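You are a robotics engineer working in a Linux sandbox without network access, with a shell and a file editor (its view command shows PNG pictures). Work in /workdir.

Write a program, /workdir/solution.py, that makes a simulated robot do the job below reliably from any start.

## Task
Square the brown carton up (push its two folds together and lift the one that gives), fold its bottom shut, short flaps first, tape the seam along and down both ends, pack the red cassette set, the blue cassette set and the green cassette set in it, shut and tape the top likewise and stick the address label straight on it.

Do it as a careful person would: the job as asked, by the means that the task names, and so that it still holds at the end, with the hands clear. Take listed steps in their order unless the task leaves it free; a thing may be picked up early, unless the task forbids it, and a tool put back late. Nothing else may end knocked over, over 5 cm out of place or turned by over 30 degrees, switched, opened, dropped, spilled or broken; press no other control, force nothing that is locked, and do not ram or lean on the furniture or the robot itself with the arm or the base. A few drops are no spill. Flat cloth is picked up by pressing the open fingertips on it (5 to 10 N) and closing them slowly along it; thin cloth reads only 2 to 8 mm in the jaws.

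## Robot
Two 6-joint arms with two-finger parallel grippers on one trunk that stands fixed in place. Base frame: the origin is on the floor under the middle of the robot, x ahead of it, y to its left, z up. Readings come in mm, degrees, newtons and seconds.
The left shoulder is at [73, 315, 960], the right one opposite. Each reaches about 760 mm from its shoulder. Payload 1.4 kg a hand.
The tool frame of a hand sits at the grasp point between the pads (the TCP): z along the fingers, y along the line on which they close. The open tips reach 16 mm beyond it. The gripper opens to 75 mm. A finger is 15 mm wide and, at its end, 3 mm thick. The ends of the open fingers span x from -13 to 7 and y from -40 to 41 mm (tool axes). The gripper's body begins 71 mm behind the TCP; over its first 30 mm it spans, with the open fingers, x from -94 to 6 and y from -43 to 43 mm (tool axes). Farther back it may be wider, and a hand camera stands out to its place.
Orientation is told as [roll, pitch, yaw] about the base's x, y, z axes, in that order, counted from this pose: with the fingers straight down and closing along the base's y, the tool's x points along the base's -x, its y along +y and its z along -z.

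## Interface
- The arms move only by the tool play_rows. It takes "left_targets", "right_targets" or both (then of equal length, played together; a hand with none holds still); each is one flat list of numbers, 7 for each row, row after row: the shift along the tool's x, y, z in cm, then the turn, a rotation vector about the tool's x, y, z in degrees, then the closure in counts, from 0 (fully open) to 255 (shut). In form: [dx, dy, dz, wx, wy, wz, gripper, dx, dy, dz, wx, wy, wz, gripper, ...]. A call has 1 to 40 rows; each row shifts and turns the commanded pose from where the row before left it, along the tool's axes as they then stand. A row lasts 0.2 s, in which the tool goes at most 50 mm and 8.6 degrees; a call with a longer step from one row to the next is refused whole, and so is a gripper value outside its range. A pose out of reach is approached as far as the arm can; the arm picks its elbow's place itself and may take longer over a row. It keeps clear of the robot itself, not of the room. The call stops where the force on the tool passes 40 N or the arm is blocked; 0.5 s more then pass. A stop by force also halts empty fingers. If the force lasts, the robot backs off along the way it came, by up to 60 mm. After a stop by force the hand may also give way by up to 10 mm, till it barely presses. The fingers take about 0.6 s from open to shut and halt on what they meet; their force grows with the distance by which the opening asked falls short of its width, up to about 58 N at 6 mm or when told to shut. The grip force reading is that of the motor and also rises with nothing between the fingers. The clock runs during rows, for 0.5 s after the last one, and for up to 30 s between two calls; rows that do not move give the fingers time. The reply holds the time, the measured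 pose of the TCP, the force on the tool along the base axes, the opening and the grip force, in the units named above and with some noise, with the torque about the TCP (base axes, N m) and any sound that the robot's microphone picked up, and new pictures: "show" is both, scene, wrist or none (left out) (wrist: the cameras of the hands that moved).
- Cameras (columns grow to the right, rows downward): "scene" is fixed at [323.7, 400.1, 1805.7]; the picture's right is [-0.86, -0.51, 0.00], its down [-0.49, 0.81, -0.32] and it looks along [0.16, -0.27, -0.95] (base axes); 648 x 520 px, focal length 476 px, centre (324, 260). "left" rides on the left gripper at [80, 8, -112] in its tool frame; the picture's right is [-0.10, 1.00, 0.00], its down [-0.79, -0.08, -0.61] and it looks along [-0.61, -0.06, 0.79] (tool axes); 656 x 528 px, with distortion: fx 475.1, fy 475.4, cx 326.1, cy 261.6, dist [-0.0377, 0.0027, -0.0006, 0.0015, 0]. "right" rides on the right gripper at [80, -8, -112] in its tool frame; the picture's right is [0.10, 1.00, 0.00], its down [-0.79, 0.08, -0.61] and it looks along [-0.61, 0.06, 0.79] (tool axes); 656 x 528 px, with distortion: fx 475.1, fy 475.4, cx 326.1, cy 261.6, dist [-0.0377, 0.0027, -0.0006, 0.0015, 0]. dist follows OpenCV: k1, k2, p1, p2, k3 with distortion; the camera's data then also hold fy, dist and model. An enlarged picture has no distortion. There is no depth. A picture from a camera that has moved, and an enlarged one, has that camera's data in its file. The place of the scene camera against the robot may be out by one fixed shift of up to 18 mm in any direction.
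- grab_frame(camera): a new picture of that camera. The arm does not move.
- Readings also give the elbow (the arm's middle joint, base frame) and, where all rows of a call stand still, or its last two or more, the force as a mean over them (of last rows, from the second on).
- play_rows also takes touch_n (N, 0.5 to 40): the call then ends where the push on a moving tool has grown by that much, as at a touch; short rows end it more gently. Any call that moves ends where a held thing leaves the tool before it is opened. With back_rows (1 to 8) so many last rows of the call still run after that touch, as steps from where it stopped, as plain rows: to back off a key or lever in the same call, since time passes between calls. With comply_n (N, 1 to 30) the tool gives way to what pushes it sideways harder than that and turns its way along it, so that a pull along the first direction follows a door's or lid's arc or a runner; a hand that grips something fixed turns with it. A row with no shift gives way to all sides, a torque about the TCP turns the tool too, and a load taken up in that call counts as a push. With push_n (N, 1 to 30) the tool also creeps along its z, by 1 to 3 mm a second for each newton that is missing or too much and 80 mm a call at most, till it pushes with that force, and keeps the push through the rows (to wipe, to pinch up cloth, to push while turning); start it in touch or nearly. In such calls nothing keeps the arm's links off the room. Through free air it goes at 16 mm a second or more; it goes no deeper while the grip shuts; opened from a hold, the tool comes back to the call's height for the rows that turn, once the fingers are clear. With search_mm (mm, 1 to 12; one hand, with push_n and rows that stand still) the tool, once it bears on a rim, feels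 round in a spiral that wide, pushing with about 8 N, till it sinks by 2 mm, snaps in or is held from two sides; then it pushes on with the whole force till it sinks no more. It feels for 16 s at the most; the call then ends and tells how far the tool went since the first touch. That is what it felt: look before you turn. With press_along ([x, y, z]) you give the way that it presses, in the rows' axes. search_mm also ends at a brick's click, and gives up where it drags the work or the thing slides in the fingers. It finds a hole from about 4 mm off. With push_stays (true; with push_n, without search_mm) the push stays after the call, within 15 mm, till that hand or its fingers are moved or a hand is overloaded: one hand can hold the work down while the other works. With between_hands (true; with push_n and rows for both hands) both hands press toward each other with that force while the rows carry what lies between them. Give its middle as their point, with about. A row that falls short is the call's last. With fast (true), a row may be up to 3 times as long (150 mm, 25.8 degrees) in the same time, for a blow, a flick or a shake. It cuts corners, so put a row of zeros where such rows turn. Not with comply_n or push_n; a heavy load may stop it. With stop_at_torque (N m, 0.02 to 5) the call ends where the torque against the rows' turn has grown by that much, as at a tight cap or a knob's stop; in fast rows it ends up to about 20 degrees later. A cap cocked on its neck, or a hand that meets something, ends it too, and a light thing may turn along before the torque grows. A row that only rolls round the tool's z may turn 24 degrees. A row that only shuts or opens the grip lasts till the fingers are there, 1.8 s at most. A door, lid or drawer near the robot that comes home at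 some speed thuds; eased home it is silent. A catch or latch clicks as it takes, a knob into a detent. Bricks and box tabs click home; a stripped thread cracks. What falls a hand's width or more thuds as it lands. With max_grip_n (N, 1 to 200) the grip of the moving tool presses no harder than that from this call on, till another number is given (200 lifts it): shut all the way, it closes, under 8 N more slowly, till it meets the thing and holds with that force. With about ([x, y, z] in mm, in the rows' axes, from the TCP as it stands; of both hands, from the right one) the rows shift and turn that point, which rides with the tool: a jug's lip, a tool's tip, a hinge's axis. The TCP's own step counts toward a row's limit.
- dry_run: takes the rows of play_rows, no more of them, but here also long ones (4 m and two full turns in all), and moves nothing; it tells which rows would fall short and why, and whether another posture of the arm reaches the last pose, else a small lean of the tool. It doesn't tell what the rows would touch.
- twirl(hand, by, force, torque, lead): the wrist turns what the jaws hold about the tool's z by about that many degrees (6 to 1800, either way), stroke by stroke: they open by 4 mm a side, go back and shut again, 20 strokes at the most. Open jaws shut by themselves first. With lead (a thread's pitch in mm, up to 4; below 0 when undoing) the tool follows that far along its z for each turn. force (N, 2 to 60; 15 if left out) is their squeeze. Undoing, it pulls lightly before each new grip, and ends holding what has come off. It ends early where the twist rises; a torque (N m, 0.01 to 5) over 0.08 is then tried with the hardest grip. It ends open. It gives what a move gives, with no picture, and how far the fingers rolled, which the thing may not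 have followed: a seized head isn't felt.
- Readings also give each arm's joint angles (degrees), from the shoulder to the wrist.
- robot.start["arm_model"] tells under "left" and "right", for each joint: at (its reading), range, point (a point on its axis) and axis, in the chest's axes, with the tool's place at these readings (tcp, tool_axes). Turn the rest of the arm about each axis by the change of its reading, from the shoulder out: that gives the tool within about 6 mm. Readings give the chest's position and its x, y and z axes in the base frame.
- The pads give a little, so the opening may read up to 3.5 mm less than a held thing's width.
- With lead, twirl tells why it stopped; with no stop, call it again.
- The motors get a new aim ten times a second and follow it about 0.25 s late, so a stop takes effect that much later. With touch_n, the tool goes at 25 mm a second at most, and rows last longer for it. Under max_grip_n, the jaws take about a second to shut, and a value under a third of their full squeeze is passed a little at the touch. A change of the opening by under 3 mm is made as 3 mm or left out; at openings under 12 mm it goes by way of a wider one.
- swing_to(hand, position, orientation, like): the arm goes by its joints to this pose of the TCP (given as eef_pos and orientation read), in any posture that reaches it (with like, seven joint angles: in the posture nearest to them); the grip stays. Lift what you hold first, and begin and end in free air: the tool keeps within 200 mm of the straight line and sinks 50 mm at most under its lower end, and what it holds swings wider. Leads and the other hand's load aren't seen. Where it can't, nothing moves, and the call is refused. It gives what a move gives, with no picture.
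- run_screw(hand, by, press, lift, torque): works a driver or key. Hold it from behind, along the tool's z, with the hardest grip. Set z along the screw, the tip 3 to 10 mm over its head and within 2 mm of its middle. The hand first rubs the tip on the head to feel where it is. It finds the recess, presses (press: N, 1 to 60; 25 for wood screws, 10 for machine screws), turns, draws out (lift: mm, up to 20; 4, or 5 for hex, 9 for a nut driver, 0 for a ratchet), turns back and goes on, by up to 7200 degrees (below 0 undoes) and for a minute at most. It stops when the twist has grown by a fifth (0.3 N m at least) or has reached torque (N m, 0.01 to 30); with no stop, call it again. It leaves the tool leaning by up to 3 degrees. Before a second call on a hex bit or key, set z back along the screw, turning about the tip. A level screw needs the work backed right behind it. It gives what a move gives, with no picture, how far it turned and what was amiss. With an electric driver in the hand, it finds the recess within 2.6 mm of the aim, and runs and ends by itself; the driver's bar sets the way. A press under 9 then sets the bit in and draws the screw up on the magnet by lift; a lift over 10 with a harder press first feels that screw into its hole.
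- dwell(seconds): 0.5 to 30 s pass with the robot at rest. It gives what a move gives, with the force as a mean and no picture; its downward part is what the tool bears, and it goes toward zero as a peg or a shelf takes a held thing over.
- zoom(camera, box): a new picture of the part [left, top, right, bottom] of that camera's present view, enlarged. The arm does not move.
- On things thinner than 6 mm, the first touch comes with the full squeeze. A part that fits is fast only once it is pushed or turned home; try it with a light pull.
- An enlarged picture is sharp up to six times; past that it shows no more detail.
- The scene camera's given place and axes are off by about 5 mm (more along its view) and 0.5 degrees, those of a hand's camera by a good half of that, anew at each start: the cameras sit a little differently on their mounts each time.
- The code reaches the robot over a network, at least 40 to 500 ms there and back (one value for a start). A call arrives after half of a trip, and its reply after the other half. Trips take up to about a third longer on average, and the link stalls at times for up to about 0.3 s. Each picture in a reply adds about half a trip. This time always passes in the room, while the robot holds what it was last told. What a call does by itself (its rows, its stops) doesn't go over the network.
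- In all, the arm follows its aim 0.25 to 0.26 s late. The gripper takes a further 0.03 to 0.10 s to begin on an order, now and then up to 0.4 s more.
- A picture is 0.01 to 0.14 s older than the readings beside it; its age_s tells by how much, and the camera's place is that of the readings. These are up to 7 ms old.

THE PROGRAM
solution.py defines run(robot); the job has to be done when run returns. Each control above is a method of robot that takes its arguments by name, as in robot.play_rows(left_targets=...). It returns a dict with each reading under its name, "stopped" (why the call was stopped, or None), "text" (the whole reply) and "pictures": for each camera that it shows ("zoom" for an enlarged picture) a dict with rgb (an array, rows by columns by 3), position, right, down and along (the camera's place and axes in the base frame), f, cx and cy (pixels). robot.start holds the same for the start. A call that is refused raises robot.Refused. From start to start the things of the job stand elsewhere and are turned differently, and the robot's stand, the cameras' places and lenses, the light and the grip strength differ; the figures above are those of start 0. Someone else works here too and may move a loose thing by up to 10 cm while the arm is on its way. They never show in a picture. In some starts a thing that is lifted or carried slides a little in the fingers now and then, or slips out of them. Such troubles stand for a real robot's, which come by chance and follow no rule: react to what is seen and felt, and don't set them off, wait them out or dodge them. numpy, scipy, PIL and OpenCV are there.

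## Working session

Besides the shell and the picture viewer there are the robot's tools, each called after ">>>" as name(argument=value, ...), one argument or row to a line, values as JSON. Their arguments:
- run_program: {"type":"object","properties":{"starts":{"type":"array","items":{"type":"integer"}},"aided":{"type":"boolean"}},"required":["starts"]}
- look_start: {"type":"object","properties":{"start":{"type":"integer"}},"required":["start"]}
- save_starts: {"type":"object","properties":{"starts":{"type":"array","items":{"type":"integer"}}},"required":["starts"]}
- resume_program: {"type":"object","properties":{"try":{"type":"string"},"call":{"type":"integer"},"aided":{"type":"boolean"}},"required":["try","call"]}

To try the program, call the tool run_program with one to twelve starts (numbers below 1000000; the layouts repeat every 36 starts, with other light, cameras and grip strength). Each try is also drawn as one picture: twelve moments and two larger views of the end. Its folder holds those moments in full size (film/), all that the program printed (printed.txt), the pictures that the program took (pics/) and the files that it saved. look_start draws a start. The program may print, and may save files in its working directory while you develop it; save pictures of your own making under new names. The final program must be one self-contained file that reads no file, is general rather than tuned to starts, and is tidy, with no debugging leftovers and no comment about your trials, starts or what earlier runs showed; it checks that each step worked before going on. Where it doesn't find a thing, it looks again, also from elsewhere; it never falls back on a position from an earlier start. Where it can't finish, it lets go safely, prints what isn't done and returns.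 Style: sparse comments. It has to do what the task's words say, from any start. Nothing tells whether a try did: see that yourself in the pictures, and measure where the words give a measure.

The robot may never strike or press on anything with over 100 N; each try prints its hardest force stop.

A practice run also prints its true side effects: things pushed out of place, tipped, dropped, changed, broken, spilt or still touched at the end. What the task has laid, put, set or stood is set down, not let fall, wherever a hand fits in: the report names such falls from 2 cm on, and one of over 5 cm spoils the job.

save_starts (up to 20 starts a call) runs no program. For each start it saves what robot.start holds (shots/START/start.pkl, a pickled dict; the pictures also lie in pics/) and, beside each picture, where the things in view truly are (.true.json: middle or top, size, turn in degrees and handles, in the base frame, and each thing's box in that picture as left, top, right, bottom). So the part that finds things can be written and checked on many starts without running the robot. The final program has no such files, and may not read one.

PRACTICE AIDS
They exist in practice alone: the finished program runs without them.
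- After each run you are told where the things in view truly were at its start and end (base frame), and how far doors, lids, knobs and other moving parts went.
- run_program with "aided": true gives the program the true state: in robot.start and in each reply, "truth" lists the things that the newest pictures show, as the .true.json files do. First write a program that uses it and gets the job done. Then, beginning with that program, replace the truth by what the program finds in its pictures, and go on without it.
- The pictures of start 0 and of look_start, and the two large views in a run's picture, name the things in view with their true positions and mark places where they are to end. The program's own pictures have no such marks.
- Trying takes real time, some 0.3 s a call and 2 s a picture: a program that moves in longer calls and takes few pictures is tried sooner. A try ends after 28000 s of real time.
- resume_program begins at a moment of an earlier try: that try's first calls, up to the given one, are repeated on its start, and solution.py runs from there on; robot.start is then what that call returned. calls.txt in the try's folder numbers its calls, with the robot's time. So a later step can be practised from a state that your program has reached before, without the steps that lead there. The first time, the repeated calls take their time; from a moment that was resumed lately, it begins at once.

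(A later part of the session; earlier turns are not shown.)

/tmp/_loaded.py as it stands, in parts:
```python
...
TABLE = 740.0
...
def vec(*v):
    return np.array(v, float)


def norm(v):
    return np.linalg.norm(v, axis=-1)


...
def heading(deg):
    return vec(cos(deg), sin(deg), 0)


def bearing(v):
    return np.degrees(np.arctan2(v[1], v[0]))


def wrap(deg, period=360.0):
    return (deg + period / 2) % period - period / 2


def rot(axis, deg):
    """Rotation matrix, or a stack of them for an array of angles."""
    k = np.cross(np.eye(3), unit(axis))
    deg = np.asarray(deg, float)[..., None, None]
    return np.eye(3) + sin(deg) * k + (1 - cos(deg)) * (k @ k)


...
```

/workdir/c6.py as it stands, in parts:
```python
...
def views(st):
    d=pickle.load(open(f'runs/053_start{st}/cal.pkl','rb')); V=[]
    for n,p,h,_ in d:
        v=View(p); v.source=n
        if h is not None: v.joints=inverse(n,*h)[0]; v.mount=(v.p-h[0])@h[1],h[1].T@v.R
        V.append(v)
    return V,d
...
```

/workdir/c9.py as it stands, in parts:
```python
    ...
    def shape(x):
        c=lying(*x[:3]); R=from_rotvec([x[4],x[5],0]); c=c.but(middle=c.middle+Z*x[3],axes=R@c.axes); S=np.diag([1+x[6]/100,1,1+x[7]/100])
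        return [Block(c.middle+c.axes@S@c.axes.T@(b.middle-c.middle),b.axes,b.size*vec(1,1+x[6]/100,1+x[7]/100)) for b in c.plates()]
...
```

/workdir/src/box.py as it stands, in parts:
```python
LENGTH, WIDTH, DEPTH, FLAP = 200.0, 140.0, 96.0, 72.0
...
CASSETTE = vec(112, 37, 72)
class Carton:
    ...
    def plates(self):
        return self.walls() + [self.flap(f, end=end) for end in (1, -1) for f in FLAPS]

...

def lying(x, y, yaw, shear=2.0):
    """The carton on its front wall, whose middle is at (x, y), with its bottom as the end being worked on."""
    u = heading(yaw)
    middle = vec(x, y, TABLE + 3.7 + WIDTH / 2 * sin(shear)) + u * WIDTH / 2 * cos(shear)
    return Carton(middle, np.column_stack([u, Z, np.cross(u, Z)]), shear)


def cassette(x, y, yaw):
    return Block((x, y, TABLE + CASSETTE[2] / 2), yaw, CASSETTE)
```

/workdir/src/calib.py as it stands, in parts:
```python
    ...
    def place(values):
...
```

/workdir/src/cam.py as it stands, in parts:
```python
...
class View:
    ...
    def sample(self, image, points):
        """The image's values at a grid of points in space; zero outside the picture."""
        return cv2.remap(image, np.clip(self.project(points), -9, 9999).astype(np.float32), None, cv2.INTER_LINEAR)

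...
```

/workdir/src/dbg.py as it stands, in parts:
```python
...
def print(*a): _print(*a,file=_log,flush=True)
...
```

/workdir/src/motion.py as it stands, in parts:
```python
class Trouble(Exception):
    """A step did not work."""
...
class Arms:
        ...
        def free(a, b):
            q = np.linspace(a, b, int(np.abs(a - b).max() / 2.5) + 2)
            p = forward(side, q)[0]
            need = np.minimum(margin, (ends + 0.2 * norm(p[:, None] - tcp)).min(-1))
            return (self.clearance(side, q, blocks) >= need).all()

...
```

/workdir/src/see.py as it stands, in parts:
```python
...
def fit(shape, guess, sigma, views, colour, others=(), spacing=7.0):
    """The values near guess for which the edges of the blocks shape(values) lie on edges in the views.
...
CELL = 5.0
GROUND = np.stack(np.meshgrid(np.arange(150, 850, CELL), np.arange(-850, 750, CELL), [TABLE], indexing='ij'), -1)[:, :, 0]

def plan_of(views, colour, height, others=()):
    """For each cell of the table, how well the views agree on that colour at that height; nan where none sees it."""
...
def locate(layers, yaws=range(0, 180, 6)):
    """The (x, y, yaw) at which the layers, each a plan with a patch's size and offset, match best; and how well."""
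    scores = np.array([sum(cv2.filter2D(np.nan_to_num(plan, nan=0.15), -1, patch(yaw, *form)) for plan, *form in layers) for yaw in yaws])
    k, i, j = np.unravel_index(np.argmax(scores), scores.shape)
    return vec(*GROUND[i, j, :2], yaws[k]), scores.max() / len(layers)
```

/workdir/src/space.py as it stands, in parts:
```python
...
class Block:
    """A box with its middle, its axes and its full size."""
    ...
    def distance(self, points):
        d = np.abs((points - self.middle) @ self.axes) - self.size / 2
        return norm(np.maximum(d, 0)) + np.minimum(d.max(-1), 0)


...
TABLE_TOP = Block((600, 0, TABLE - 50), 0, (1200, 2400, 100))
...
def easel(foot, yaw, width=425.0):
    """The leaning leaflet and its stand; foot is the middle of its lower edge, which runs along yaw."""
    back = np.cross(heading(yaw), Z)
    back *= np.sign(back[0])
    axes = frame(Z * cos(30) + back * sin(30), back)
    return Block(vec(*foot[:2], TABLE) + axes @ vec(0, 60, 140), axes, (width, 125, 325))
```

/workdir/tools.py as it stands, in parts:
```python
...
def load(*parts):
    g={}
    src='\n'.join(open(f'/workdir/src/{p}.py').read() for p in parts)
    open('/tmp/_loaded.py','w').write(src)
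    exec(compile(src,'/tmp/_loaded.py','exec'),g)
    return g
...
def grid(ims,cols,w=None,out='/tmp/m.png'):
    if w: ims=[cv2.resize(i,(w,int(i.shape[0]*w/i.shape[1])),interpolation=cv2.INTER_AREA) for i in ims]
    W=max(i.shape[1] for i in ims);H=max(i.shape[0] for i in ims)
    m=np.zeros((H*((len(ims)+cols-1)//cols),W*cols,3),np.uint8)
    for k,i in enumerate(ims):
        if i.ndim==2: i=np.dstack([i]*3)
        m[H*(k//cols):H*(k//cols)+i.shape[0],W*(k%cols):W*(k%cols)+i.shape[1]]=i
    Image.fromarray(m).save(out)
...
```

>>> run_program(
  starts=[1,2,4,6,7,8,22,33],
  aided=true,
)

```text
start 1: the program ran to its end; ended at 140 s after 89 calls; force stops 0; side effects: none; picture: runs/057_start1/film.png
truly, at the start (base frame, mm): brown carton middle [506.0, -178.0, 742.0], turned -76.0 degrees; cassette set middle [363.0, -212.0, 776.0], turned -79.0 degrees; brown carton inside top [465.0, -188.0, 813.0], turned -76.0 degrees; cassette set middle [665.0, 12.0, 776.0], turned 102.0 degrees; cassette set middle [513.0, 108.0, 776.0], turned -135.0 degrees; address label middle [439.0, -554.0, 815.0], turned -78.0 degrees; brown carton left bottom flap middle [421.0, -168.0, 748.0], turned to 0.0 degrees (shut 90.0, open 0.0); brown carton front bottom flap middle [424.0, -198.0, 742.0], turned to 0.0 degrees (shut 90.0, open 0.0); brown carton back bottom flap middle [458.0, -334.0, 751.0], turned to 0.0 degrees (shut 90.0, open 0.0); brown carton left wall middle [499.0, -149.0, 748.0], turned to 2.0 degrees (shut 90.0, open 0.0); brown carton back wall middle [539.0, -314.0, 751.0], turned to 178.0 degrees (shut 90.0, open 0.0); brown carton left top flap middle [576.0, -130.0, 748.0], turned to 0.0 degrees (shut 90.0, open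 0.0); brown carton front top flap middle [587.0, -158.0, 742.0], turned to 0.0 degrees (shut 90.0, open 0.0); brown carton back top flap middle [621.0, -294.0, 751.0], turned to 0.0 degrees (shut 90.0, open 0.0); label feeder middle [464.0, -549.0, 777.0], turned -78.0 degrees
truly, at the end (base frame, mm): brown carton middle [506.0, -178.0, 742.0], turned -76.0 degrees; cassette set middle [363.0, -212.0, 776.0], turned -79.0 degrees; brown carton inside top [465.0, -188.0, 813.0], turned -76.0 degrees; cassette set middle [665.0, 12.0, 776.0], turned 102.0 degrees; cassette set middle [513.0, 108.0, 776.0], turned -135.0 degrees; address label middle [439.0, -554.0, 815.0], turned -78.0 degrees; label feeder middle [464.0, -549.0, 777.0], turned -78.0 degrees; brown carton back bottom flap middle [458.0, -334.0, 751.0], turned to 0.0 degrees (shut 90.0, open 0.0)
truly, parts that move: brown carton left bottom flap turns from 90 (shut) to 0 (open) degrees: 0 at the start, 0 to 0 on the way, 0 at the end; brown carton front bottom flap turns from 90 (shut) to 0 (open) degrees: 0 at the start, 0 to 0 on the way, 0 at the end; brown carton back bottom flap turns from 90 (shut) to 0 (open) degrees: 0 at the start, 0 to 0 on the way, 0 at the end; brown carton left wall turns from 90 (shut) to 0 (open) degrees: 2 at the start, 2 to 2 on the way, 2 at the end; brown carton back wall turns from 90 (shut) to 0 (open) degrees: 178 at the start, 178 to 178 on the way, 178 at the end; brown carton left top flap turns from 90 (shut) to 0 (open) degrees: 0 at the start, 0 to 0 on the way, 0 at the end; brown carton front top flap turns from 90 (shut) to 0 (open) degrees: 0 at the start, 0 to 0 on the way, 0 at the end; brown carton back top flap turns from 90 (shut) to 0 (open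) degrees: 0 at the start, 0 to 0 on the way, 0 at the end

start 2: the program ran to its end; ended at 139 s after 90 calls; force stops 0; side effects: none; picture: runs/057_start2/film.png
truly, at the start (base frame, mm): brown carton middle [332.0, 62.0, 742.0], turned -83.0 degrees; cassette set middle [292.0, 254.0, 776.0], turned -165.0 degrees; brown carton inside top [290.0, 57.0, 814.0], turned -83.0 degrees; cassette set middle [414.0, 362.0, 776.0], turned 10.0 degrees; cassette set middle [336.0, 498.0, 776.0], turned -124.0 degrees; address label middle [283.0, -289.0, 815.0], turned -77.0 degrees; brown carton front bottom flap middle [248.0, 52.0, 742.0], turned to 0.0 degrees (shut 90.0, open 0.0); brown carton left bottom flap middle [249.0, 83.0, 748.0], turned to 0.0 degrees (shut 90.0, open 0.0); brown carton back bottom flap middle [264.0, -87.0, 750.0], turned to 0.0 degrees (shut 90.0, open 0.0); brown carton left wall middle [328.0, 92.0, 748.0], turned to 2.0 degrees (shut 90.0, open 0.0); brown carton back wall middle [348.0, -77.0, 750.0], turned to 178.0 degrees (shut 90.0, open 0.0); brown carton right wall middle [351.0, -107.0, 744.0], turned to 2.0 degrees (shut 90.0, open 0.0); brown carton left top flap middle [408.0, 101.0, 748.0], turned to 0.0 degrees (shut 90.0, open 0.0); brown carton front top flap middle [415.0, 72.0, 742.0], turned to 0.0 degrees (shut 90.0, open 0.0); brown carton back top flap middle [431.0, -67.0, 750.0], turned to 0.0 degrees (shut 90.0, open 0.0); brown carton right top flap middle [431.0, -98.0, 744.0], turned to -0.0 degrees (shut 90.0, open 0.0)
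truly, at the end (base frame, mm): brown carton middle [332.0, 62.0, 742.0], turned -83.0 degrees; cassette set middle [292.0, 254.0, 776.0], turned -165.0 degrees; cassette set middle [414.0, 362.0, 776.0], turned 10.0 degrees; cassette set middle [336.0, 498.0, 776.0], turned -124.0 degrees; address label middle [283.0, -289.0, 815.0], turned -77.0 degrees; label feeder middle [308.0, -283.0, 777.0], turned -77.0 degrees; red tape gun middle [495.0, -298.0, 769.0], turned -91.0 degrees
truly, parts that move: brown carton front bottom flap turns from 90 (shut) to 0 (open) degrees: 0 at the start, 0 to 0 on the way, 0 at the end; brown carton left bottom flap turns from 90 (shut) to 0 (open) degrees: 0 at the start, 0 to 0 on the way, 0 at the end; brown carton back bottom flap turns from 90 (shut) to 0 (open) degrees: 0 at the start, 0 to 0 on the way, 0 at the end; brown carton left wall turns from 90 (shut) to 0 (open) degrees: 2 at the start, 2 to 2 on the way, 2 at the end; brown carton back wall turns from 90 (shut) to 0 (open) degrees: 178 at the start, 178 to 178 on the way, 178 at the end; brown carton right wall turns from 90 (shut) to 0 (open) degrees: 2 at the start, 2 to 2 on the way, 2 at the end; brown carton left top flap turns from 90 (shut) to 0 (open) degrees: 0 at the start, 0 to 0 on the way, 0 at the end; brown carton front top flap turns from 90 (shut) to 0 (open) degrees: 0 at the start, 0 to 0 on the way, 0 at the end

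start 4: the program ran to its end; ended at 159 s after 90 calls; force stops 0; side effects: none; picture: runs/057_start4/film.png
truly, at the start (base frame, mm): brown carton middle [406.0, -96.0, 742.0], turned 17.0 degrees; cassette set middle [507.0, 121.0, 776.0], turned -166.0 degrees; brown carton inside top [418.0, -136.0, 813.0], turned 17.0 degrees; cassette set middle [522.0, 195.0, 776.0], turned 177.0 degrees; cassette set middle [324.0, 311.0, 776.0], turned 40.0 degrees; address label middle [369.0, -415.0, 815.0], turned -102.0 degrees; brown carton left bottom flap middle [401.0, -181.0, 748.0], turned to 0.0 degrees (shut 90.0, open 0.0); brown carton left wall middle [377.0, -104.0, 748.0], turned to 2.0 degrees (shut 90.0, open 0.0); brown carton front bottom flap middle [430.0, -176.0, 742.0], turned to 0.0 degrees (shut 90.0, open 0.0); brown carton left top flap middle [354.0, -28.0, 748.0], turned to 0.0 degrees (shut 90.0, open 0.0); brown carton front top flap middle [381.0, -15.0, 742.0], turned to 0.0 degrees (shut 90.0, open 0.0); label feeder middle [394.0, -421.0, 777.0], turned -102.0 degrees; brown carton back bottom flap middle [564.0, -135.0, 751.0], turned to 0.0 degrees (shut 90.0, open 0.0); brown carton back wall middle [540.0, -55.0, 751.0], turned to 178.0 degrees (shut 90.0, open 0.0); brown carton back top flap middle [515.0, 26.0, 751.0], turned to 0.0 degrees (shut 90.0, open 0.0); red tape gun middle [576.0, -428.0, 769.0], turned -94.0 degrees
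truly, at the end (base frame, mm): brown carton middle [406.0, -96.0, 742.0], turned 17.0 degrees; cassette set middle [507.0, 121.0, 776.0], turned -166.0 degrees; brown carton inside top [418.0, -136.0, 813.0], turned 17.0 degrees; cassette set middle [522.0, 195.0, 776.0], turned 177.0 degrees; cassette set middle [324.0, 311.0, 776.0], turned 40.0 degrees; address label middle [369.0, -415.0, 815.0], turned -102.0 degrees; label feeder middle [394.0, -421.0, 777.0], turned -102.0 degrees; red tape gun middle [576.0, -428.0, 769.0], turned -94.0 degrees
truly, parts that move: brown carton left bottom flap turns from 90 (shut) to 0 (open) degrees: 0 at the start, 0 to 0 on the way, 0 at the end; brown carton left wall turns from 90 (shut) to 0 (open) degrees: 2 at the start, 2 to 2 on the way, 2 at the end; brown carton front bottom flap turns from 90 (shut) to 0 (open) degrees: 0 at the start, 0 to 0 on the way, 0 at the end; brown carton left top flap turns from 90 (shut) to 0 (open) degrees: 0 at the start, 0 to 0 on the way, 0 at the end; brown carton front top flap turns from 90 (shut) to 0 (open) degrees: 0 at the start, 0 to 0 on the way, 0 at the end; brown carton back bottom flap turns from 90 (shut) to 0 (open) degrees: 0 at the start, 0 to 0 on the way, 0 at the end; brown carton back wall turns from 90 (shut) to 0 (open) degrees: 178 at the start, 178 to 178 on the way, 178 at the end; brown carton back top flap turns from 90 (shut) to 0 (open) degrees: 0 at the start, 0 to 0 on the way, 0 at the end

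start 6: the program ran to its end; ended at 136 s after 90 calls; force stops 0; side effects: none; picture: runs/057_start6/film.png
truly, at the start (base frame, mm): brown carton middle [478.0, 142.0, 742.0], turned -105.0 degrees; cassette set middle [486.0, 301.0, 776.0], turned 6.0 degrees; brown carton inside top [437.0, 153.0, 813.0], turned -105.0 degrees; cassette set middle [508.0, 391.0, 776.0], turned -14.0 degrees; cassette set middle [370.0, 483.0, 776.0], turned 64.0 degrees; address label middle [374.0, -157.0, 815.0], turned -112.0 degrees; brown carton back bottom flap middle [361.0, 29.0, 751.0], turned to 0.0 degrees (shut 90.0, open 0.0); brown carton left bottom flap middle [408.0, 192.0, 748.0], turned to 0.0 degrees (shut 90.0, open 0.0); brown carton back wall middle [442.0, 7.0, 751.0], turned to 178.0 degrees (shut 90.0, open 0.0); brown carton front bottom flap middle [397.0, 164.0, 742.0], turned to 0.0 degrees (shut 90.0, open 0.0); label feeder middle [398.0, -166.0, 777.0], turned -112.0 degrees; brown carton left wall middle [486.0, 171.0, 748.0], turned to 2.0 degrees (shut 90.0, open 0.0); brown carton back top flap middle [523.0, -14.0, 751.0], turned to 0.0 degrees (shut 90.0, open 0.0); brown carton left top flap middle [563.0, 151.0, 748.0], turned to 0.0 degrees (shut 90.0, open 0.0); brown carton front top flap middle [559.0, 121.0, 742.0], turned to 0.0 degrees (shut 90.0, open 0.0)
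truly, at the end (base frame, mm): cassette set middle [486.0, 301.0, 776.0], turned 6.0 degrees; brown carton inside top [437.0, 153.0, 813.0], turned -105.0 degrees; cassette set middle [508.0, 391.0, 776.0], turned -14.0 degrees; cassette set middle [370.0, 483.0, 776.0], turned 64.0 degrees; address label middle [374.0, -157.0, 815.0], turned -112.0 degrees
truly, parts that move: brown carton back bottom flap turns from 90 (shut) to 0 (open) degrees: 0 at the start, 0 to 0 on the way, 0 at the end; brown carton left bottom flap turns from 90 (shut) to 0 (open) degrees: 0 at the start, 0 to 0 on the way, 0 at the end; brown carton back wall turns from 90 (shut) to 0 (open) degrees: 178 at the start, 178 to 178 on the way, 178 at the end; brown carton front bottom flap turns from 90 (shut) to 0 (open) degrees: 0 at the start, 0 to 0 on the way, 0 at the end; brown carton left wall turns from 90 (shut) to 0 (open) degrees: 2 at the start, 2 to 2 on the way, 2 at the end; brown carton back top flap turns from 90 (shut) to 0 (open) degrees: 0 at the start, 0 to 0 on the way, 0 at the end; brown carton left top flap turns from 90 (shut) to 0 (open) degrees: 0 at the start, 0 to 0 on the way, 0 at the end; brown carton front top flap turns from 90 (shut) to 0 (open) degrees: 0 at the start, 0 to 0 on the way, 0 at the end

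start 7: the program ran to its end; ended at 139 s after 89 calls; force stops 0; side effects: none; picture: runs/057_start7/film.png
truly, at the start (base frame, mm): cassette set middle [532.0, 156.0, 776.0], turned -6.0 degrees; brown carton inside top [488.0, -45.0, 814.0], turned -97.0 degrees; cassette set middle [611.0, 258.0, 776.0], turned -171.0 degrees; cassette set middle [463.0, 408.0, 776.0], turned -111.0 degrees; address label middle [419.0, -389.0, 815.0], turned -112.0 degrees; label feeder middle [443.0, -398.0, 777.0], turned -112.0 degrees; brown carton left bottom flap middle [454.0, -10.0, 748.0], turned to 0.0 degrees (shut 90.0, open 0.0); brown carton front bottom flap middle [446.0, -40.0, 742.0], turned to 0.0 degrees (shut 90.0, open 0.0); brown carton right bottom flap middle [431.0, -209.0, 744.0], turned to -0.0 degrees (shut 90.0, open 0.0); brown carton left wall middle [533.0, -19.0, 748.0], turned to 2.0 degrees (shut 90.0, open 0.0); brown carton back bottom flap middle [431.0, -179.0, 750.0], turned to 0.0 degrees (shut 90.0, open 0.0); brown carton back wall middle [514.0, -188.0, 750.0], turned to 178.0 degrees (shut 90.0, open 0.0); brown carton left top flap middle [613.0, -28.0, 748.0], turned to 0.0 degrees (shut 90.0, open 0.0); brown carton front top flap middle [613.0, -59.0, 742.0], turned to 0.0 degrees (shut 90.0, open 0.0)
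truly, at the end (base frame, mm): cassette set middle [532.0, 156.0, 776.0], turned -6.0 degrees; brown carton inside top [488.0, -45.0, 814.0], turned -97.0 degrees; cassette set middle [611.0, 258.0, 776.0], turned -171.0 degrees; cassette set middle [463.0, 408.0, 776.0], turned -111.0 degrees; address label middle [419.0, -389.0, 815.0], turned -112.0 degrees; label feeder middle [443.0, -398.0, 777.0], turned -112.0 degrees
truly, parts that move: brown carton left bottom flap turns from 90 (shut) to 0 (open) degrees: 0 at the start, 0 to 0 on the way, 0 at the end; brown carton front bottom flap turns from 90 (shut) to 0 (open) degrees: 0 at the start, 0 to 0 on the way, 0 at the end; brown carton right bottom flap turns from 90 (shut) to 0 (open) degrees: -0 at the start, -0 to -0 on the way, -0 at the end; brown carton left wall turns from 90 (shut) to 0 (open) degrees: 2 at the start, 2 to 2 on the way, 2 at the end; brown carton back bottom flap turns from 90 (shut) to 0 (open) degrees: 0 at the start, 0 to 0 on the way, 0 at the end; brown carton back wall turns from 90 (shut) to 0 (open) degrees: 178 at the start, 178 to 178 on the way, 178 at the end; brown carton left top flap turns from 90 (shut) to 0 (open) degrees: 0 at the start, 0 to 0 on the way, 0 at the end; brown carton front top flap turns from 90 (shut) to 0 (open) degrees: 0 at the start, 0 to 0 on the way, 0 at the end

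start 8: the program ran to its end; ended at 131 s after 90 calls; force stops 0; side effects: none; picture: runs/057_start8/film.png
truly, at the start (base frame, mm): brown carton middle [465.0, 146.0, 742.0], turned -150.0 degrees; cassette set middle [276.0, 320.0, 776.0], turned -85.0 degrees; brown carton inside top [444.0, 182.0, 813.0], turned -150.0 degrees; cassette set middle [501.0, 380.0, 776.0], turned 121.0 degrees; cassette set middle [346.0, 448.0, 776.0], turned -25.0 degrees; address label middle [339.0, -298.0, 815.0], turned -114.0 degrees; brown carton right wall middle [317.0, 60.0, 744.0], turned to 2.0 degrees (shut 90.0, open 0.0); brown carton back wall middle [344.0, 76.0, 751.0], turned to 178.0 degrees (shut 90.0, open 0.0); brown carton right top flap middle [358.0, -9.0, 744.0], turned to -0.0 degrees (shut 90.0, open 0.0); brown carton back top flap middle [386.0, 3.0, 751.0], turned to 0.0 degrees (shut 90.0, open 0.0); brown carton right bottom flap middle [278.0, 130.0, 744.0], turned to -0.0 degrees (shut 90.0, open 0.0); brown carton back bottom flap middle [302.0, 148.0, 751.0], turned to 0.0 degrees (shut 90.0, open 0.0); brown carton front bottom flap middle [423.0, 218.0, 742.0], turned to 0.0 degrees (shut 90.0, open 0.0); brown carton left bottom flap middle [451.0, 230.0, 748.0], turned to 0.0 degrees (shut 90.0, open 0.0); brown carton left wall middle [491.0, 161.0, 748.0], turned to 2.0 degrees (shut 90.0, open 0.0); brown carton front top flap middle [507.0, 73.0, 742.0], turned to 0.0 degrees (shut 90.0, open 0.0)
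truly, at the end (base frame, mm): cassette set middle [276.0, 320.0, 776.0], turned -85.0 degrees; brown carton inside top [444.0, 182.0, 813.0], turned -150.0 degrees; cassette set middle [501.0, 380.0, 776.0], turned 121.0 degrees; cassette set middle [346.0, 448.0, 776.0], turned -25.0 degrees; address label middle [339.0, -298.0, 815.0], turned -114.0 degrees; label feeder middle [363.0, -309.0, 777.0], turned -114.0 degrees
truly, parts that move: brown carton right wall turns from 90 (shut) to 0 (open) degrees: 2 at the start, 2 to 2 on the way, 2 at the end; brown carton back wall turns from 90 (shut) to 0 (open) degrees: 178 at the start, 178 to 178 on the way, 178 at the end; brown carton right top flap turns from 90 (shut) to 0 (open) degrees: -0 at the start, -0 to -0 on the way, -0 at the end; brown carton back top flap turns from 90 (shut) to 0 (open) degrees: 0 at the start, 0 to 0 on the way, 0 at the end; brown carton right bottom flap turns from 90 (shut) to 0 (open) degrees: -0 at the start, -0 to -0 on the way, -0 at the end; brown carton back bottom flap turns from 90 (shut) to 0 (open) degrees: 0 at the start, 0 to 0 on the way, 0 at the end; brown carton front bottom flap turns from 90 (shut) to 0 (open) degrees: 0 at the start, 0 to 0 on the way, 0 at the end; brown carton left bottom flap turns from 90 (shut) to 0 (open) degrees: 0 at the start, 0 to 0 on the way, 0 at the end

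start 22: the program ran to its end; ended at 127 s after 90 calls; force stops 0; side effects: none; picture: runs/057_start22/film.png
truly, at the start (base frame, mm): cassette set middle [366.0, 229.0, 776.0], turned 177.0 degrees; brown carton inside top [373.0, 50.0, 813.0], turned -90.0 degrees; cassette set middle [506.0, 328.0, 776.0], turned 38.0 degrees; cassette set middle [396.0, 439.0, 776.0], turned 82.0 degrees; address label middle [355.0, -330.0, 815.0], turned -90.0 degrees; label feeder middle [381.0, -330.0, 777.0], turned -90.0 degrees; red tape gun middle [557.0, -354.0, 769.0], turned -85.0 degrees; brown carton right bottom flap middle [335.0, -120.0, 744.0], turned to -0.0 degrees (shut 90.0, open 0.0); brown carton right wall middle [415.0, -120.0, 744.0], turned to 2.0 degrees (shut 90.0, open 0.0); brown carton back bottom flap middle [331.0, -90.0, 751.0], turned to 0.0 degrees (shut 90.0, open 0.0); brown carton back wall middle [415.0, -90.0, 751.0], turned to 178.0 degrees (shut 90.0, open 0.0); brown carton right top flap middle [495.0, -120.0, 744.0], turned to -0.0 degrees (shut 90.0, open 0.0); brown carton back top flap middle [499.0, -90.0, 751.0], turned to 0.0 degrees (shut 90.0, open 0.0)
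truly, at the end (base frame, mm): brown carton middle [415.0, 50.0, 742.0], turned -90.0 degrees; cassette set middle [366.0, 229.0, 776.0], turned 177.0 degrees; brown carton inside top [373.0, 50.0, 813.0], turned -90.0 degrees; cassette set middle [506.0, 328.0, 776.0], turned 38.0 degrees; cassette set middle [396.0, 439.0, 776.0], turned 82.0 degrees; address label middle [355.0, -330.0, 815.0], turned -90.0 degrees; label feeder middle [381.0, -330.0, 777.0], turned -90.0 degrees; red tape gun middle [557.0, -354.0, 769.0], turned -85.0 degrees
truly, parts that move: brown carton right bottom flap turns from 90 (shut) to 0 (open) degrees: -0 at the start, -0 to -0 on the way, -0 at the end; brown carton right wall turns from 90 (shut) to 0 (open) degrees: 2 at the start, 2 to 2 on the way, 2 at the end; brown carton back bottom flap turns from 90 (shut) to 0 (open) degrees: 0 at the start, 0 to 0 on the way, 0 at the end; brown carton back wall turns from 90 (shut) to 0 (open) degrees: 178 at the start, 178 to 178 on the way, 178 at the end; brown carton right top flap turns from 90 (shut) to 0 (open) degrees: -0 at the start, -0 to -0 on the way, -0 at the end; brown carton back top flap turns from 90 (shut) to 0 (open) degrees: 0 at the start, 0 to 0 on the way, 0 at the end; brown carton left top flap turns from 90 (shut) to 0 (open) degrees: 0 at the start, 0 to 0 on the way, 0 at the end; brown carton front top flap turns from 90 (shut) to 0 (open) degrees: 0 at the start, 0 to 0 on the way, 0 at the end

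start 33: the program ran to its end; ended at 130 s after 90 calls; force stops 0; side effects: none; picture: runs/057_start33/film.png
truly, at the start (base frame, mm): brown carton middle [455.0, 147.0, 742.0], turned -128.0 degrees; cassette set middle [263.0, 234.0, 776.0], turned -149.0 degrees; brown carton inside top [421.0, 173.0, 813.0], turned -128.0 degrees; cassette set middle [279.0, 441.0, 776.0], turned 160.0 degrees; cassette set middle [465.0, 360.0, 776.0], turned 47.0 degrees; address label middle [252.0, -204.0, 815.0], turned -83.0 degrees; label feeder middle [278.0, -201.0, 777.0], turned -83.0 degrees; brown carton left bottom flap middle [410.0, 220.0, 748.0], turned to 0.0 degrees (shut 90.0, open 0.0); brown carton front bottom flap middle [388.0, 198.0, 742.0], turned to 0.0 degrees (shut 90.0, open 0.0); red tape gun middle [545.0, -329.0, 769.0], turned -84.0 degrees; brown carton back bottom flap middle [303.0, 87.0, 751.0], turned to 0.0 degrees (shut 90.0, open 0.0); brown carton left wall middle [473.0, 171.0, 748.0], turned to 2.0 degrees (shut 90.0, open 0.0); brown carton right bottom flap middle [288.0, 61.0, 744.0], turned to -0.0 degrees (shut 90.0, open 0.0); brown carton back wall middle [369.0, 36.0, 751.0], turned to 178.0 degrees (shut 90.0, open 0.0); brown carton right top flap middle [414.0, -36.0, 744.0], turned to -0.0 degrees (shut 90.0, open 0.0); brown carton left top flap middle [536.0, 122.0, 748.0], turned to 0.0 degrees (shut 90.0, open 0.0)
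truly, at the end (base frame, mm): cassette set middle [263.0, 234.0, 776.0], turned -149.0 degrees; brown carton inside top [421.0, 173.0, 813.0], turned -128.0 degrees; cassette set middle [279.0, 441.0, 776.0], turned 160.0 degrees; cassette set middle [465.0, 360.0, 776.0], turned 47.0 degrees; address label middle [252.0, -204.0, 815.0], turned -83.0 degrees; label feeder middle [278.0, -201.0, 777.0], turned -83.0 degrees; red tape gun middle [545.0, -329.0, 769.0], turned -84.0 degrees; brown carton left bottom flap middle [410.0, 220.0, 748.0], turned to 0.0 degrees (shut 90.0, open 0.0)
truly, parts that move: brown carton left bottom flap turns from 90 (shut) to 0 (open) degrees: 0 at the start, 0 to 0 on the way, 0 at the end; brown carton front bottom flap turns from 90 (shut) to 0 (open) degrees: 0 at the start, 0 to 0 on the way, 0 at the end; brown carton back bottom flap turns from 90 (shut) to 0 (open) degrees: 0 at the start, 0 to 0 on the way, 0 at the end; brown carton left wall turns from 90 (shut) to 0 (open) degrees: 2 at the start, 2 to 2 on the way, 2 at the end; brown carton right bottom flap turns from 90 (shut) to 0 (open) degrees: -0 at the start, -0 to -0 on the way, -0 at the end; brown carton back wall turns from 90 (shut) to 0 (open) degrees: 178 at the start, 178 to 178 on the way, 178 at the end; brown carton right top flap turns from 90 (shut) to 0 (open) degrees: -0 at the start, -0 to -0 on the way, -0 at the end; brown carton left top flap turns from 90 (shut) to 0 (open) degrees: 0 at the start, 0 to 0 on the way, 0 at the end
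```

```bash
cd /workdir
cat >> tools.py <<'E'
def all_views(G,d):
    V=[]
    with open(d+'/views.pkl','rb') as f:
        while True:
            try: x=pickle.load(f)
            except EOFError: break
            v=G['View'].__new__(G['View']); vars(v).update(x); v.rgb=cv2.imdecode(v.rgb,1); V.append(v)
    return V
def survey(G,d):
    F,Zr,er,wh,marks=pickle.load(open(d+'/cal.pkl','rb')); G['FOOT'].update(F); G['ZERO'].update(Zr)
    e=G['Eyes'].__new__(G['Eyes']); e.error,e.white=er,wh
    class A:
        def resume(s): pass
    e.a=A(); V=[e.place(v) for v in all_views(G,d)[1:]]; e.whole=V[0]
    T={}
    for v in V:
        for t in v.truth or []:
            if 'centre' in t and 'yaw' in t: T[t['name']+(str(t['centre']) if 'cass' in t['name'] else '')]=t
    return e,V,marks,T
E
for d in runs/057*; do echo $d $(sed 's/array//g; s/[][(),{}]/ /g; s/  */ /g' $d/log.txt | tr -d "'" | cut -c1-420); done
```

```text
runs/057_start1 31 967 scene: 17.2 2.8 5.6 0. -0. -0. left: -1.5 -2.3 -0.8 0.1 -0.1 0. right: -3.1 -2.5 -0.5 0.1 -0.3 -0.1 left: -0.2 0.3 0.4 -0.4 0.4 0.8 right: 0.3 0. 0.5 -3.1 -0.2 1. left: 60.9 299.2 959.7 right: 54.9 -300. 959. scene: 161. 152. 131. left: 163. 159. 141. right: 147. 145. 127. 19.760043634
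runs/057_start2 31 1169 scene: 11.2 -7.9 5.7 0.1 -0.1 -0.8 left: 0.3 -0.6 0. 0.5 0. -0. right: -0.8 1.1 2.3 -0.1 0.1 0. left: 0.2 -0.2 -0.1 0.3 1.1 3.2 right: 0.4 -0.4 -0.1 -5. 1.6 2.2 left: 68.3 299.5 958.8 right: 48.9 -297.6 959.8 scene: 167. 157. 133. left: 160. 155. 135. right: 144. 133. 112. 20.448784412
runs/057_start22 31 1291 scene: 1.7 3. 4.5 -0.4 -0.2 0. left: -1.5 -1.1 4.7 0.2 -0.1 -0.1 right: 1.7 -3.7 -0.6 -0.2 -0.2 -0. left: -0.1 0. 0.6 0.8 0.4 1.4 right: -0.2 -0.1 0.7 0.9 -1.8 -1.8 left: 58.1 299.6 959.1 right: 61.4 -300.4 959.8 scene: 141. 132. 118. left: 150. 140. 126. right: 159. 151. 136. 17.00553244
runs/057_start33 31 1246 scene: -3.4 3. 10.9 -0.1 0.2 0.8 left: -3.1 0.9 1.9 0. 0. 0. right: -2.3 1.2 -0.3 -0.1 0. -0. left: -0.1 0.4 0.3 -0.9 -1.9 -3. right: 0.1 0.1 0.2 3.6 2.3 -1.4 left: 54.6 297.6 961.6 right: 66.3 -298.3 955.6 scene: 144. 140. 125. left: 146. 145. 133. right: 136. 133. 119. 18.526978344
runs/057_start4 31 1247 scene: 19.9 -2.7 4.7 -0.9 -0.2 0.1 left: 3.7 -1.6 2.6 0.4 0.3 0.3 right: -1.4 -3.2 0.7 0.2 -0.2 0. left: -0.4 0.6 0.6 -1.4 -2. 1.4 right: -0.6 0.5 0.5 -0.2 -1.2 1.5 left: 56. 301.7 959.5 right: 59. -301.1 959.3 scene: 149. 134. 116. left: 147. 137. 120. right: 152. 143. 128. 17.875656061999997
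runs/057_start6 31 1070 scene: 9.3 -9.2 9.4 -0. 0. -0. left: -4.3 -2.5 3.2 0.1 -0.2 -0. right: -0.7 -0.3 2.5 0.2 -0.2 -0.1 left: 0.2 -0. 0.4 -2.7 2.1 -2.8 right: 0.3 -0.2 0.4 -2.8 0.6 2. left: 58. 298.5 959.4 right: 59.7 -296.2 958.2 scene: 156. 152. 135. left: 169. 163. 146. right: 164. 158. 142. 17.811069205
runs/057_start7 31 921 scene: 7.4 10.7 3.4 0.1 -0.3 -0.1 left: 3.6 0.3 -5.3 0.1 -0.2 -0.2 right: -4.3 2.1 1.2 -0.1 -0.1 -0.2 left: -0.2 -0.2 0.3 -0.8 -1.2 0.1 right: 0. -0.2 0.1 -2.9 1.1 -0.4 left: 63.2 298.1 959.2 right: 55. -300.8 960. scene: 150. 144. 126. left: 154. 148. 129. right: 145. 145. 129. 16.020691333
runs/057_start8 31 1329 scene: 10.3 1.9 -6.3 -0.8 -0.4 -0.2 left: -1.4 -2.6 -0.9 0.2 -0.1 0. right: 1.8 0. -2.4 0.1 -0.1 -0.1 left: -0.5 -0. 1. -2. -2.1 -1.8 right: -0.4 0. 0.4 -2.4 -1.4 -0.6 left: 61.5 300.3 960.9 right: 55.9 -300.8 960.6 scene: 149. 141. 125. left: 160. 156. 140. right: 165. 158. 143. 18.006977424
```

```bash
cd /workdir; cat > d1.py <<'E'
from tools import *
G=load('kin','space','cam','calib','box','see','motion','eyes'); globals().update(G)
ims=[]
for st in sys.argv[1:]:
    e,V,marks,T=survey(G,f'runs/057_start{st}')
    P=lambda c,h:np.nan_to_num(plan_of(V,c,h),nan=.3)
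    a=np.dstack([P('red',60),P('green',60),P('blue',60)]); b=np.dstack([P('tape',45),P('card',10),P('dark',70)]); c=np.dstack([P('paper',0)]*3)
    for m in marks:
        i,j=np.rint((m[:2]-GROUND[0,0,:2])/CELL).astype(int)
        if 0<=i<c.shape[0] and 0<=j<c.shape[1]: c[i,j]=(1,0,0) if m[2]>830 else (0,0,1)
    ims+=[(255*x[::-1,::-1]).astype(np.uint8) for x in(a,b,c)]
grid([cv2.resize(i,None,fx=1.6,fy=1.6) for i in ims],3)
E
python3 d1.py 1 4 33 7
```

```text
(no output)
```

View /tmp/m.png

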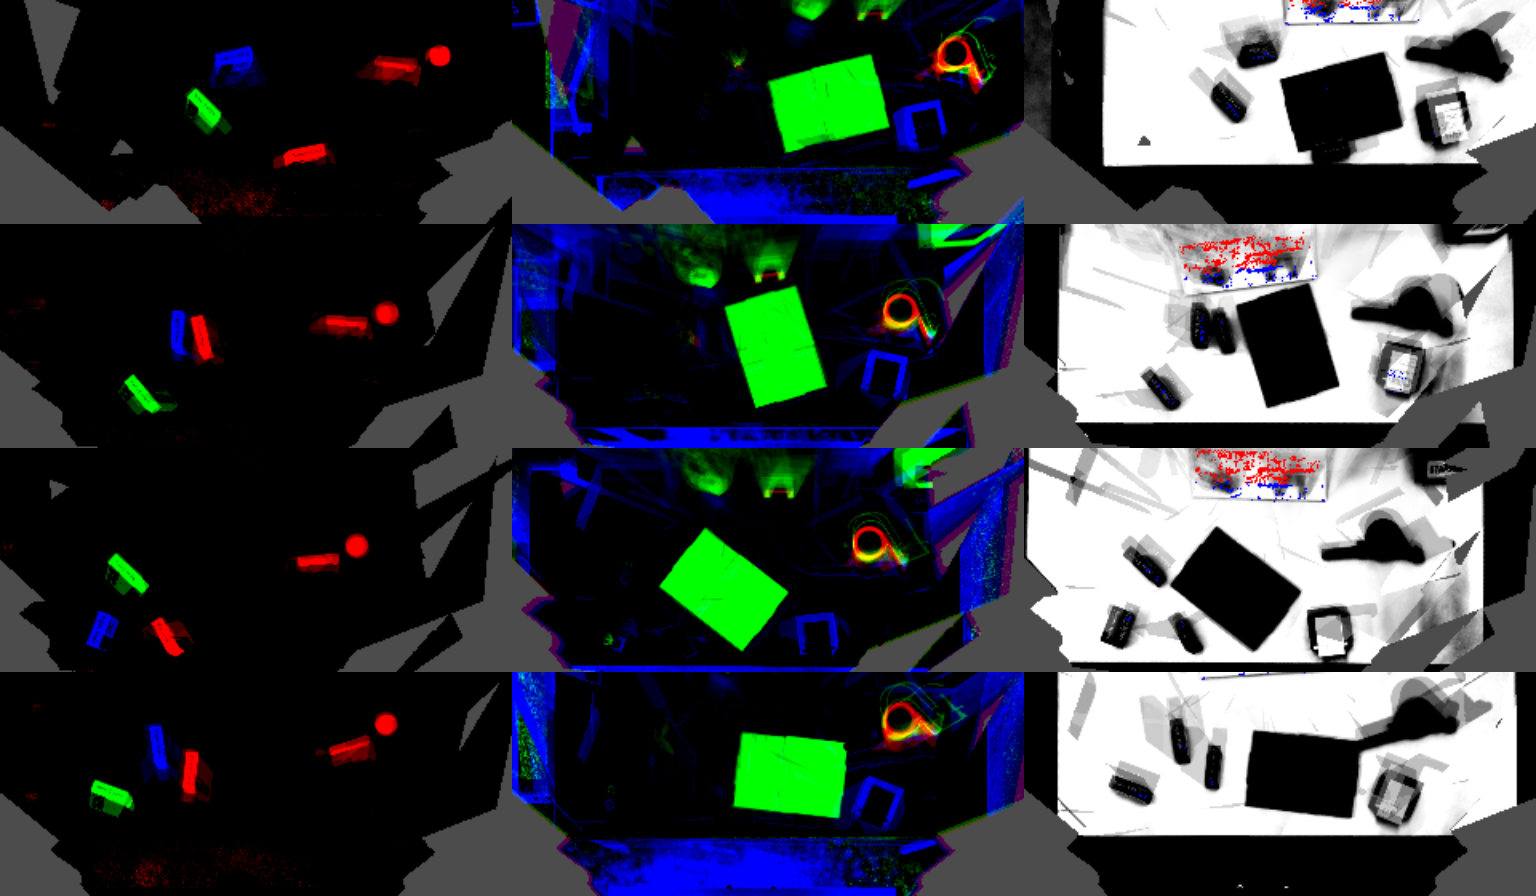

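```bash
cd /workdir; python3 - <<'E'
s=open('src/see.py').read()
s=s.replace("GROUND = np.stack(np.meshgrid(np.arange(150, 850, CELL), np.arange(-850, 750, CELL)","GROUND = np.stack(np.meshgrid(np.arange(150, 880, CELL), np.arange(-850, 800, CELL)")
open('src/see.py','w').write(s)
E
cat > src/find.py <<'E'
LABEL = vec(76, 114)


def gun_parts(x, y, yaw):
    """The handle and the roll of the gun as it lies on its side."""
    at = lambda *local: vec(x, y, TABLE) + rot(Z, yaw) @ vec(*local)
    return [Block(at(-86.5, -15, 29), yaw, (133, 24, 32)), Block(at(43, 8, 29), yaw, (80, 80, 50))]


def label_sheet(x, y, yaw, height=75.0):
    return Block((x, y, TABLE + height), rot(Z, yaw) @ np.column_stack([Z, X, Y]), (0.2, *LABEL))


def find_table(views):
    """The table's near edge and its left and right ends."""
    grey = np.nan_to_num(plan_of(views, 'paper', 0)) > 0.5
    xs, ys = GROUND[:, 0, 0], GROUND[0, :, 1]
    near = np.argmax(grey[:, np.abs(ys) < 450].mean(1) > 0.25)
    ends = ys[ndimage.binary_opening(grey[near + 10:near + 70].mean(0) > 0.3, np.ones(9))]
    return xs[near] - CELL / 2, ends.max(), ends.min()


def find_leaflet(marks):
    marks = marks[(marks[:, 2] > TABLE + 85) & (marks[:, 0] > 540) & (np.abs(marks[:, 1]) < 600)]
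    if len(marks) < 30:
        raise Trouble('the leaflet is not to be seen')
    feet = marks[:, :2] - np.outer(marks[:, 2] - TABLE, (0.577, 0))
    line = least_squares(lambda k: k[0] + k[1] * feet[:, 1] - feet[:, 0], (np.median(feet[:, 0]), 0), loss='cauchy', f_scale=4).x
    y = np.percentile(marks[np.abs(line[0] + line[1] * feet[:, 1] - feet[:, 0]) < 8, 1], (1, 99)).mean()
    return easel((line[0] + line[1] * y, y), bearing((line[1], 1)), 470)


def find_flat(views, others=()):
    """The flat carton's (x, y, yaw) and how far it seems to lie over the table."""
    (x, y, yaw), score = locate([(plan_of(views, 'card', 10, others), (340, 240))])
    if score < 0.55:
        return None

    def slots(yaw):
        line = vec(x, y, TABLE + 11) + np.array(list(itertools.product(range(-42, -17), (-100, -80, 80, 100), (0,)))) @ rot(Z, yaw).T
        tones = [v.sample(v.tones()[..., 1], line[None])[0].reshape(25, 4) for v in views if v.sample(v.free, line[None]).min() > 0.9]
        return sum((np.median(t, 0) - t.min(0)).sum() for t in tones) / max(len(tones), 1)

    yaw = wrap(max((yaw, yaw + 180), key=slots))
    guess = *(vec(x, y) - 70 * heading(yaw)[:2]), yaw, 0
    values, support, _ = fit(lambda k: lying(*k[:3], lift=k[3]).plates(), guess, (5, 5, 2, 6), views, 'card', others, 12)
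    return values if support > 0.5 else None


def find_gun(views, others=()):
    pose, score = locate([(plan_of(views, 'red', 57, others), (52, 52), (43, 8)), (plan_of(views, 'red', 42, others), (133, 24), (-86, -15)),
                          (plan_of(views, 'tape', 53, others), (100, 100), (43, 8))], range(-180, 180, 5))
    values, support, _ = fit(lambda k: gun_parts(*k)[:1], pose, (4, 4, 3), views, 'red', [*others, gun_parts(*pose)[1]], 4)
    return values if score > 0.3 and support > 0.4 else None


def find_label(views, near, others=()):
    """The label as it lies on its feeder."""
    on_table = GROUND[..., 0] > near + 10
    dark = plan_of(views, 'dark', 72, others) * on_table
    light = ndimage.grey_closing(np.nan_to_num(plan_of(views, 'paper', 75, others)), 3)
    pose, score = locate([(dark, (120, 118), (0, 26)), (dark, (120, 118), (0, 26)), (light, LABEL)], range(-180, 180, 5))
    values, support, _ = fit(lambda k: [label_sheet(*k)], pose, (4, 4, 3), views, 'paper', others, 4)
    return values if score > 0.2 and support > 0.4 else None


def find_cassette(views, colour, others=(), masked=()):
    """A cassette set that stands on its long edge."""
    clear = np.all([b.distance(GROUND + Z * 30) > 0 for b in [TABLE_TOP, *masked]], 0)
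    plans = [plan_of(views, colour, height, others) * clear for height in (70, 45)]
    pose, score = locate([(plan, CASSETTE[:2]) for plan in plans])
    values, support, _ = fit(lambda k: [cassette(*k)], (*pose, 0), (4, 4, 4, 3), views, colour, others, 6)
    return values if score > 0.2 and support > 0.4 else None
E
python3 - <<'E'
s=open('/workdir/src/box.py').read()
s=s.replace("def lying(x, y, yaw, shear=2.0):","def lying(x, y, yaw, shear=2.0, lift=0.0):").replace("TABLE + 3.7 + WIDTH","TABLE + lift + 3.7 + WIDTH")
s=s.replace("""def cassette(x, y, yaw):
    return Block((x, y, TABLE + CASSETTE[2] / 2), yaw, CASSETTE)""","""def cassette(x, y, yaw, lift=0.0):
    return Block((x, y, TABLE + lift + CASSETTE[2] / 2), yaw, CASSETTE)""")
open('/workdir/src/box.py','w').write(s)
E
cat > d2.py <<'E'
from tools import *
import time
G=load('kin','space','cam','calib','box','see','find','motion','eyes'); globals().update(G)
np.set_printoptions(precision=1,suppress=True,linewidth=200)
l0,f0=G['locate'],G['fit']; S=[]
def l1(*a): r=l0(*a); S.append(round(r[1],2)); return r
def f1(*a): r=f0(*a); S.append(round(r[1],2)); return r
G['locate'],G['fit']=l1,f1
def out(n,x,t,per=360,d=0):
    print('  ',n,x if x is None else np.r_[x[:2]-t['centre'][:2]-d,wrap(x[2]-t['yaw'],per),x[3:]],np.array(S).tolist()); S.clear()
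for st in sys.argv[1:]:
    e,V,marks,T=survey(G,glob.glob(f'runs/*_start{st}')[-1] if len(st)<3 else st); t0=time.time(); V=V[:11]
    tb=find_table(V); lf=find_leaflet(marks); print(st,'table',np.array(tb),'leaf',lf.middle,round(bearing(lf.axes[:,0])),T.get('leaflet',{}).get('centre'))
    x=find_flat(V,[lf]); out('flat',x,T['brown carton']); d=x[:2]-T['brown carton']['centre'][:2]
    g=find_gun(V,[lf]); out('gun',g,T['red tape gun'],d=d)
    out('label',find_label(V,tb[0],[lf]),T['address label'],d=d)
    for c in('red','blue','green'):
        x=find_cassette(V,c,[lf],[Block((*g[:2],769),g[2],(330,150,58)),lf])
        out(c,x,min((t for t in T.values() if t['name']=='cassette set'),key=lambda t:0 if x is None else norm(x[:2]-t['centre'][:2])),180,d)
    print('  time',round(time.time()-t0))
E
python3 d2.py 1 2 4 6 7 8 22 33
```

```text
1 table [ 332.5  455.  -850. ] leaf [ 900.7 -256.8  831.2] -89 [871.0, -281.0, 873.0]
   flat [  7.2  -0.2  -0.  -15.3] [0.93, 0.96]
   gun [-2.9  7.2  2.7] [0.62, 0.87]
   label [13.  28.2 90.4] [0.49, 0.4]
   red [-1.9  3.1 -0.2  0.4] [0.76, 0.9]
   blue [-4.6  2.3  0.9 -5.3] [0.59, 0.92]
   green [-4.9  0.7 -0.  -1.9] [0.7, 0.89]
  time 10Traceback (most recent call last):
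  File "/workdir/d2.py", line 12, in <module>
    e,V,marks,T=survey(G,glob.glob(f'runs/*_start{st}')[-1] if len(st)<3 else st); t0=time.time(); V=V[:11]
                ~~~~~~^^^^^^^^^^^^^^^^^^^^^^^^^^^^^^^^^^^^^^^^^^^^^^^^^^^^^^^^^^^
  File "/workdir/tools.py", line 43, in survey
    F,Zr,er,wh,marks=pickle.load(open(d+'/cal.pkl','rb')); G['FOOT'].update(F); G['ZERO'].update(Zr)
    ^^^^^^^^^^^^^^^^
ValueError: too many values to unpack (expected 5)
```

```bash
cd /workdir; sed -i "s/glob.glob(f'runs\/\*_start{st}')\[-1\]/sorted(glob.glob(f'runs\/*_start{st}'))[-1]/" d2.py; python3 d2.py 2 4 6 7 8 22 33
```

```text
2 table [ 327.5  745.  -450. ] leaf [765.7  26.  831.2] -75 [745.0, -24.0, 873.0]
   flat None [0.53]Traceback (most recent call last):
  File "/workdir/d2.py", line 14, in <module>
    x=find_flat(V,[lf]); out('flat',x,T['brown carton']); d=x[:2]-T['brown carton']['centre'][:2]
                                                            ~^^^^
TypeError: 'NoneType' object is not subscriptable
```

```bash
cd /workdir; cat > d3.py <<'E'
from tools import *
G=load('kin','space','cam','calib','box','see','find','motion','eyes'); globals().update(G)
e,V,marks,T=survey(G,'runs/057_start2')
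ims=[(v.rgb*(0.5+0.5*v.free[...,None])).astype(np.uint8) for v in V[1:4]+V[5:11]]
P=lambda c,h:np.nan_to_num(plan_of(V[:11],c,h),nan=.3)
ims.append((255*np.dstack([P('card',10),P('paper',0),P('dark',70)])[::-1,::-1]).astype(np.uint8))
grid(ims,5,320)
E
python3 d3.py
```

```text
(no output)
```

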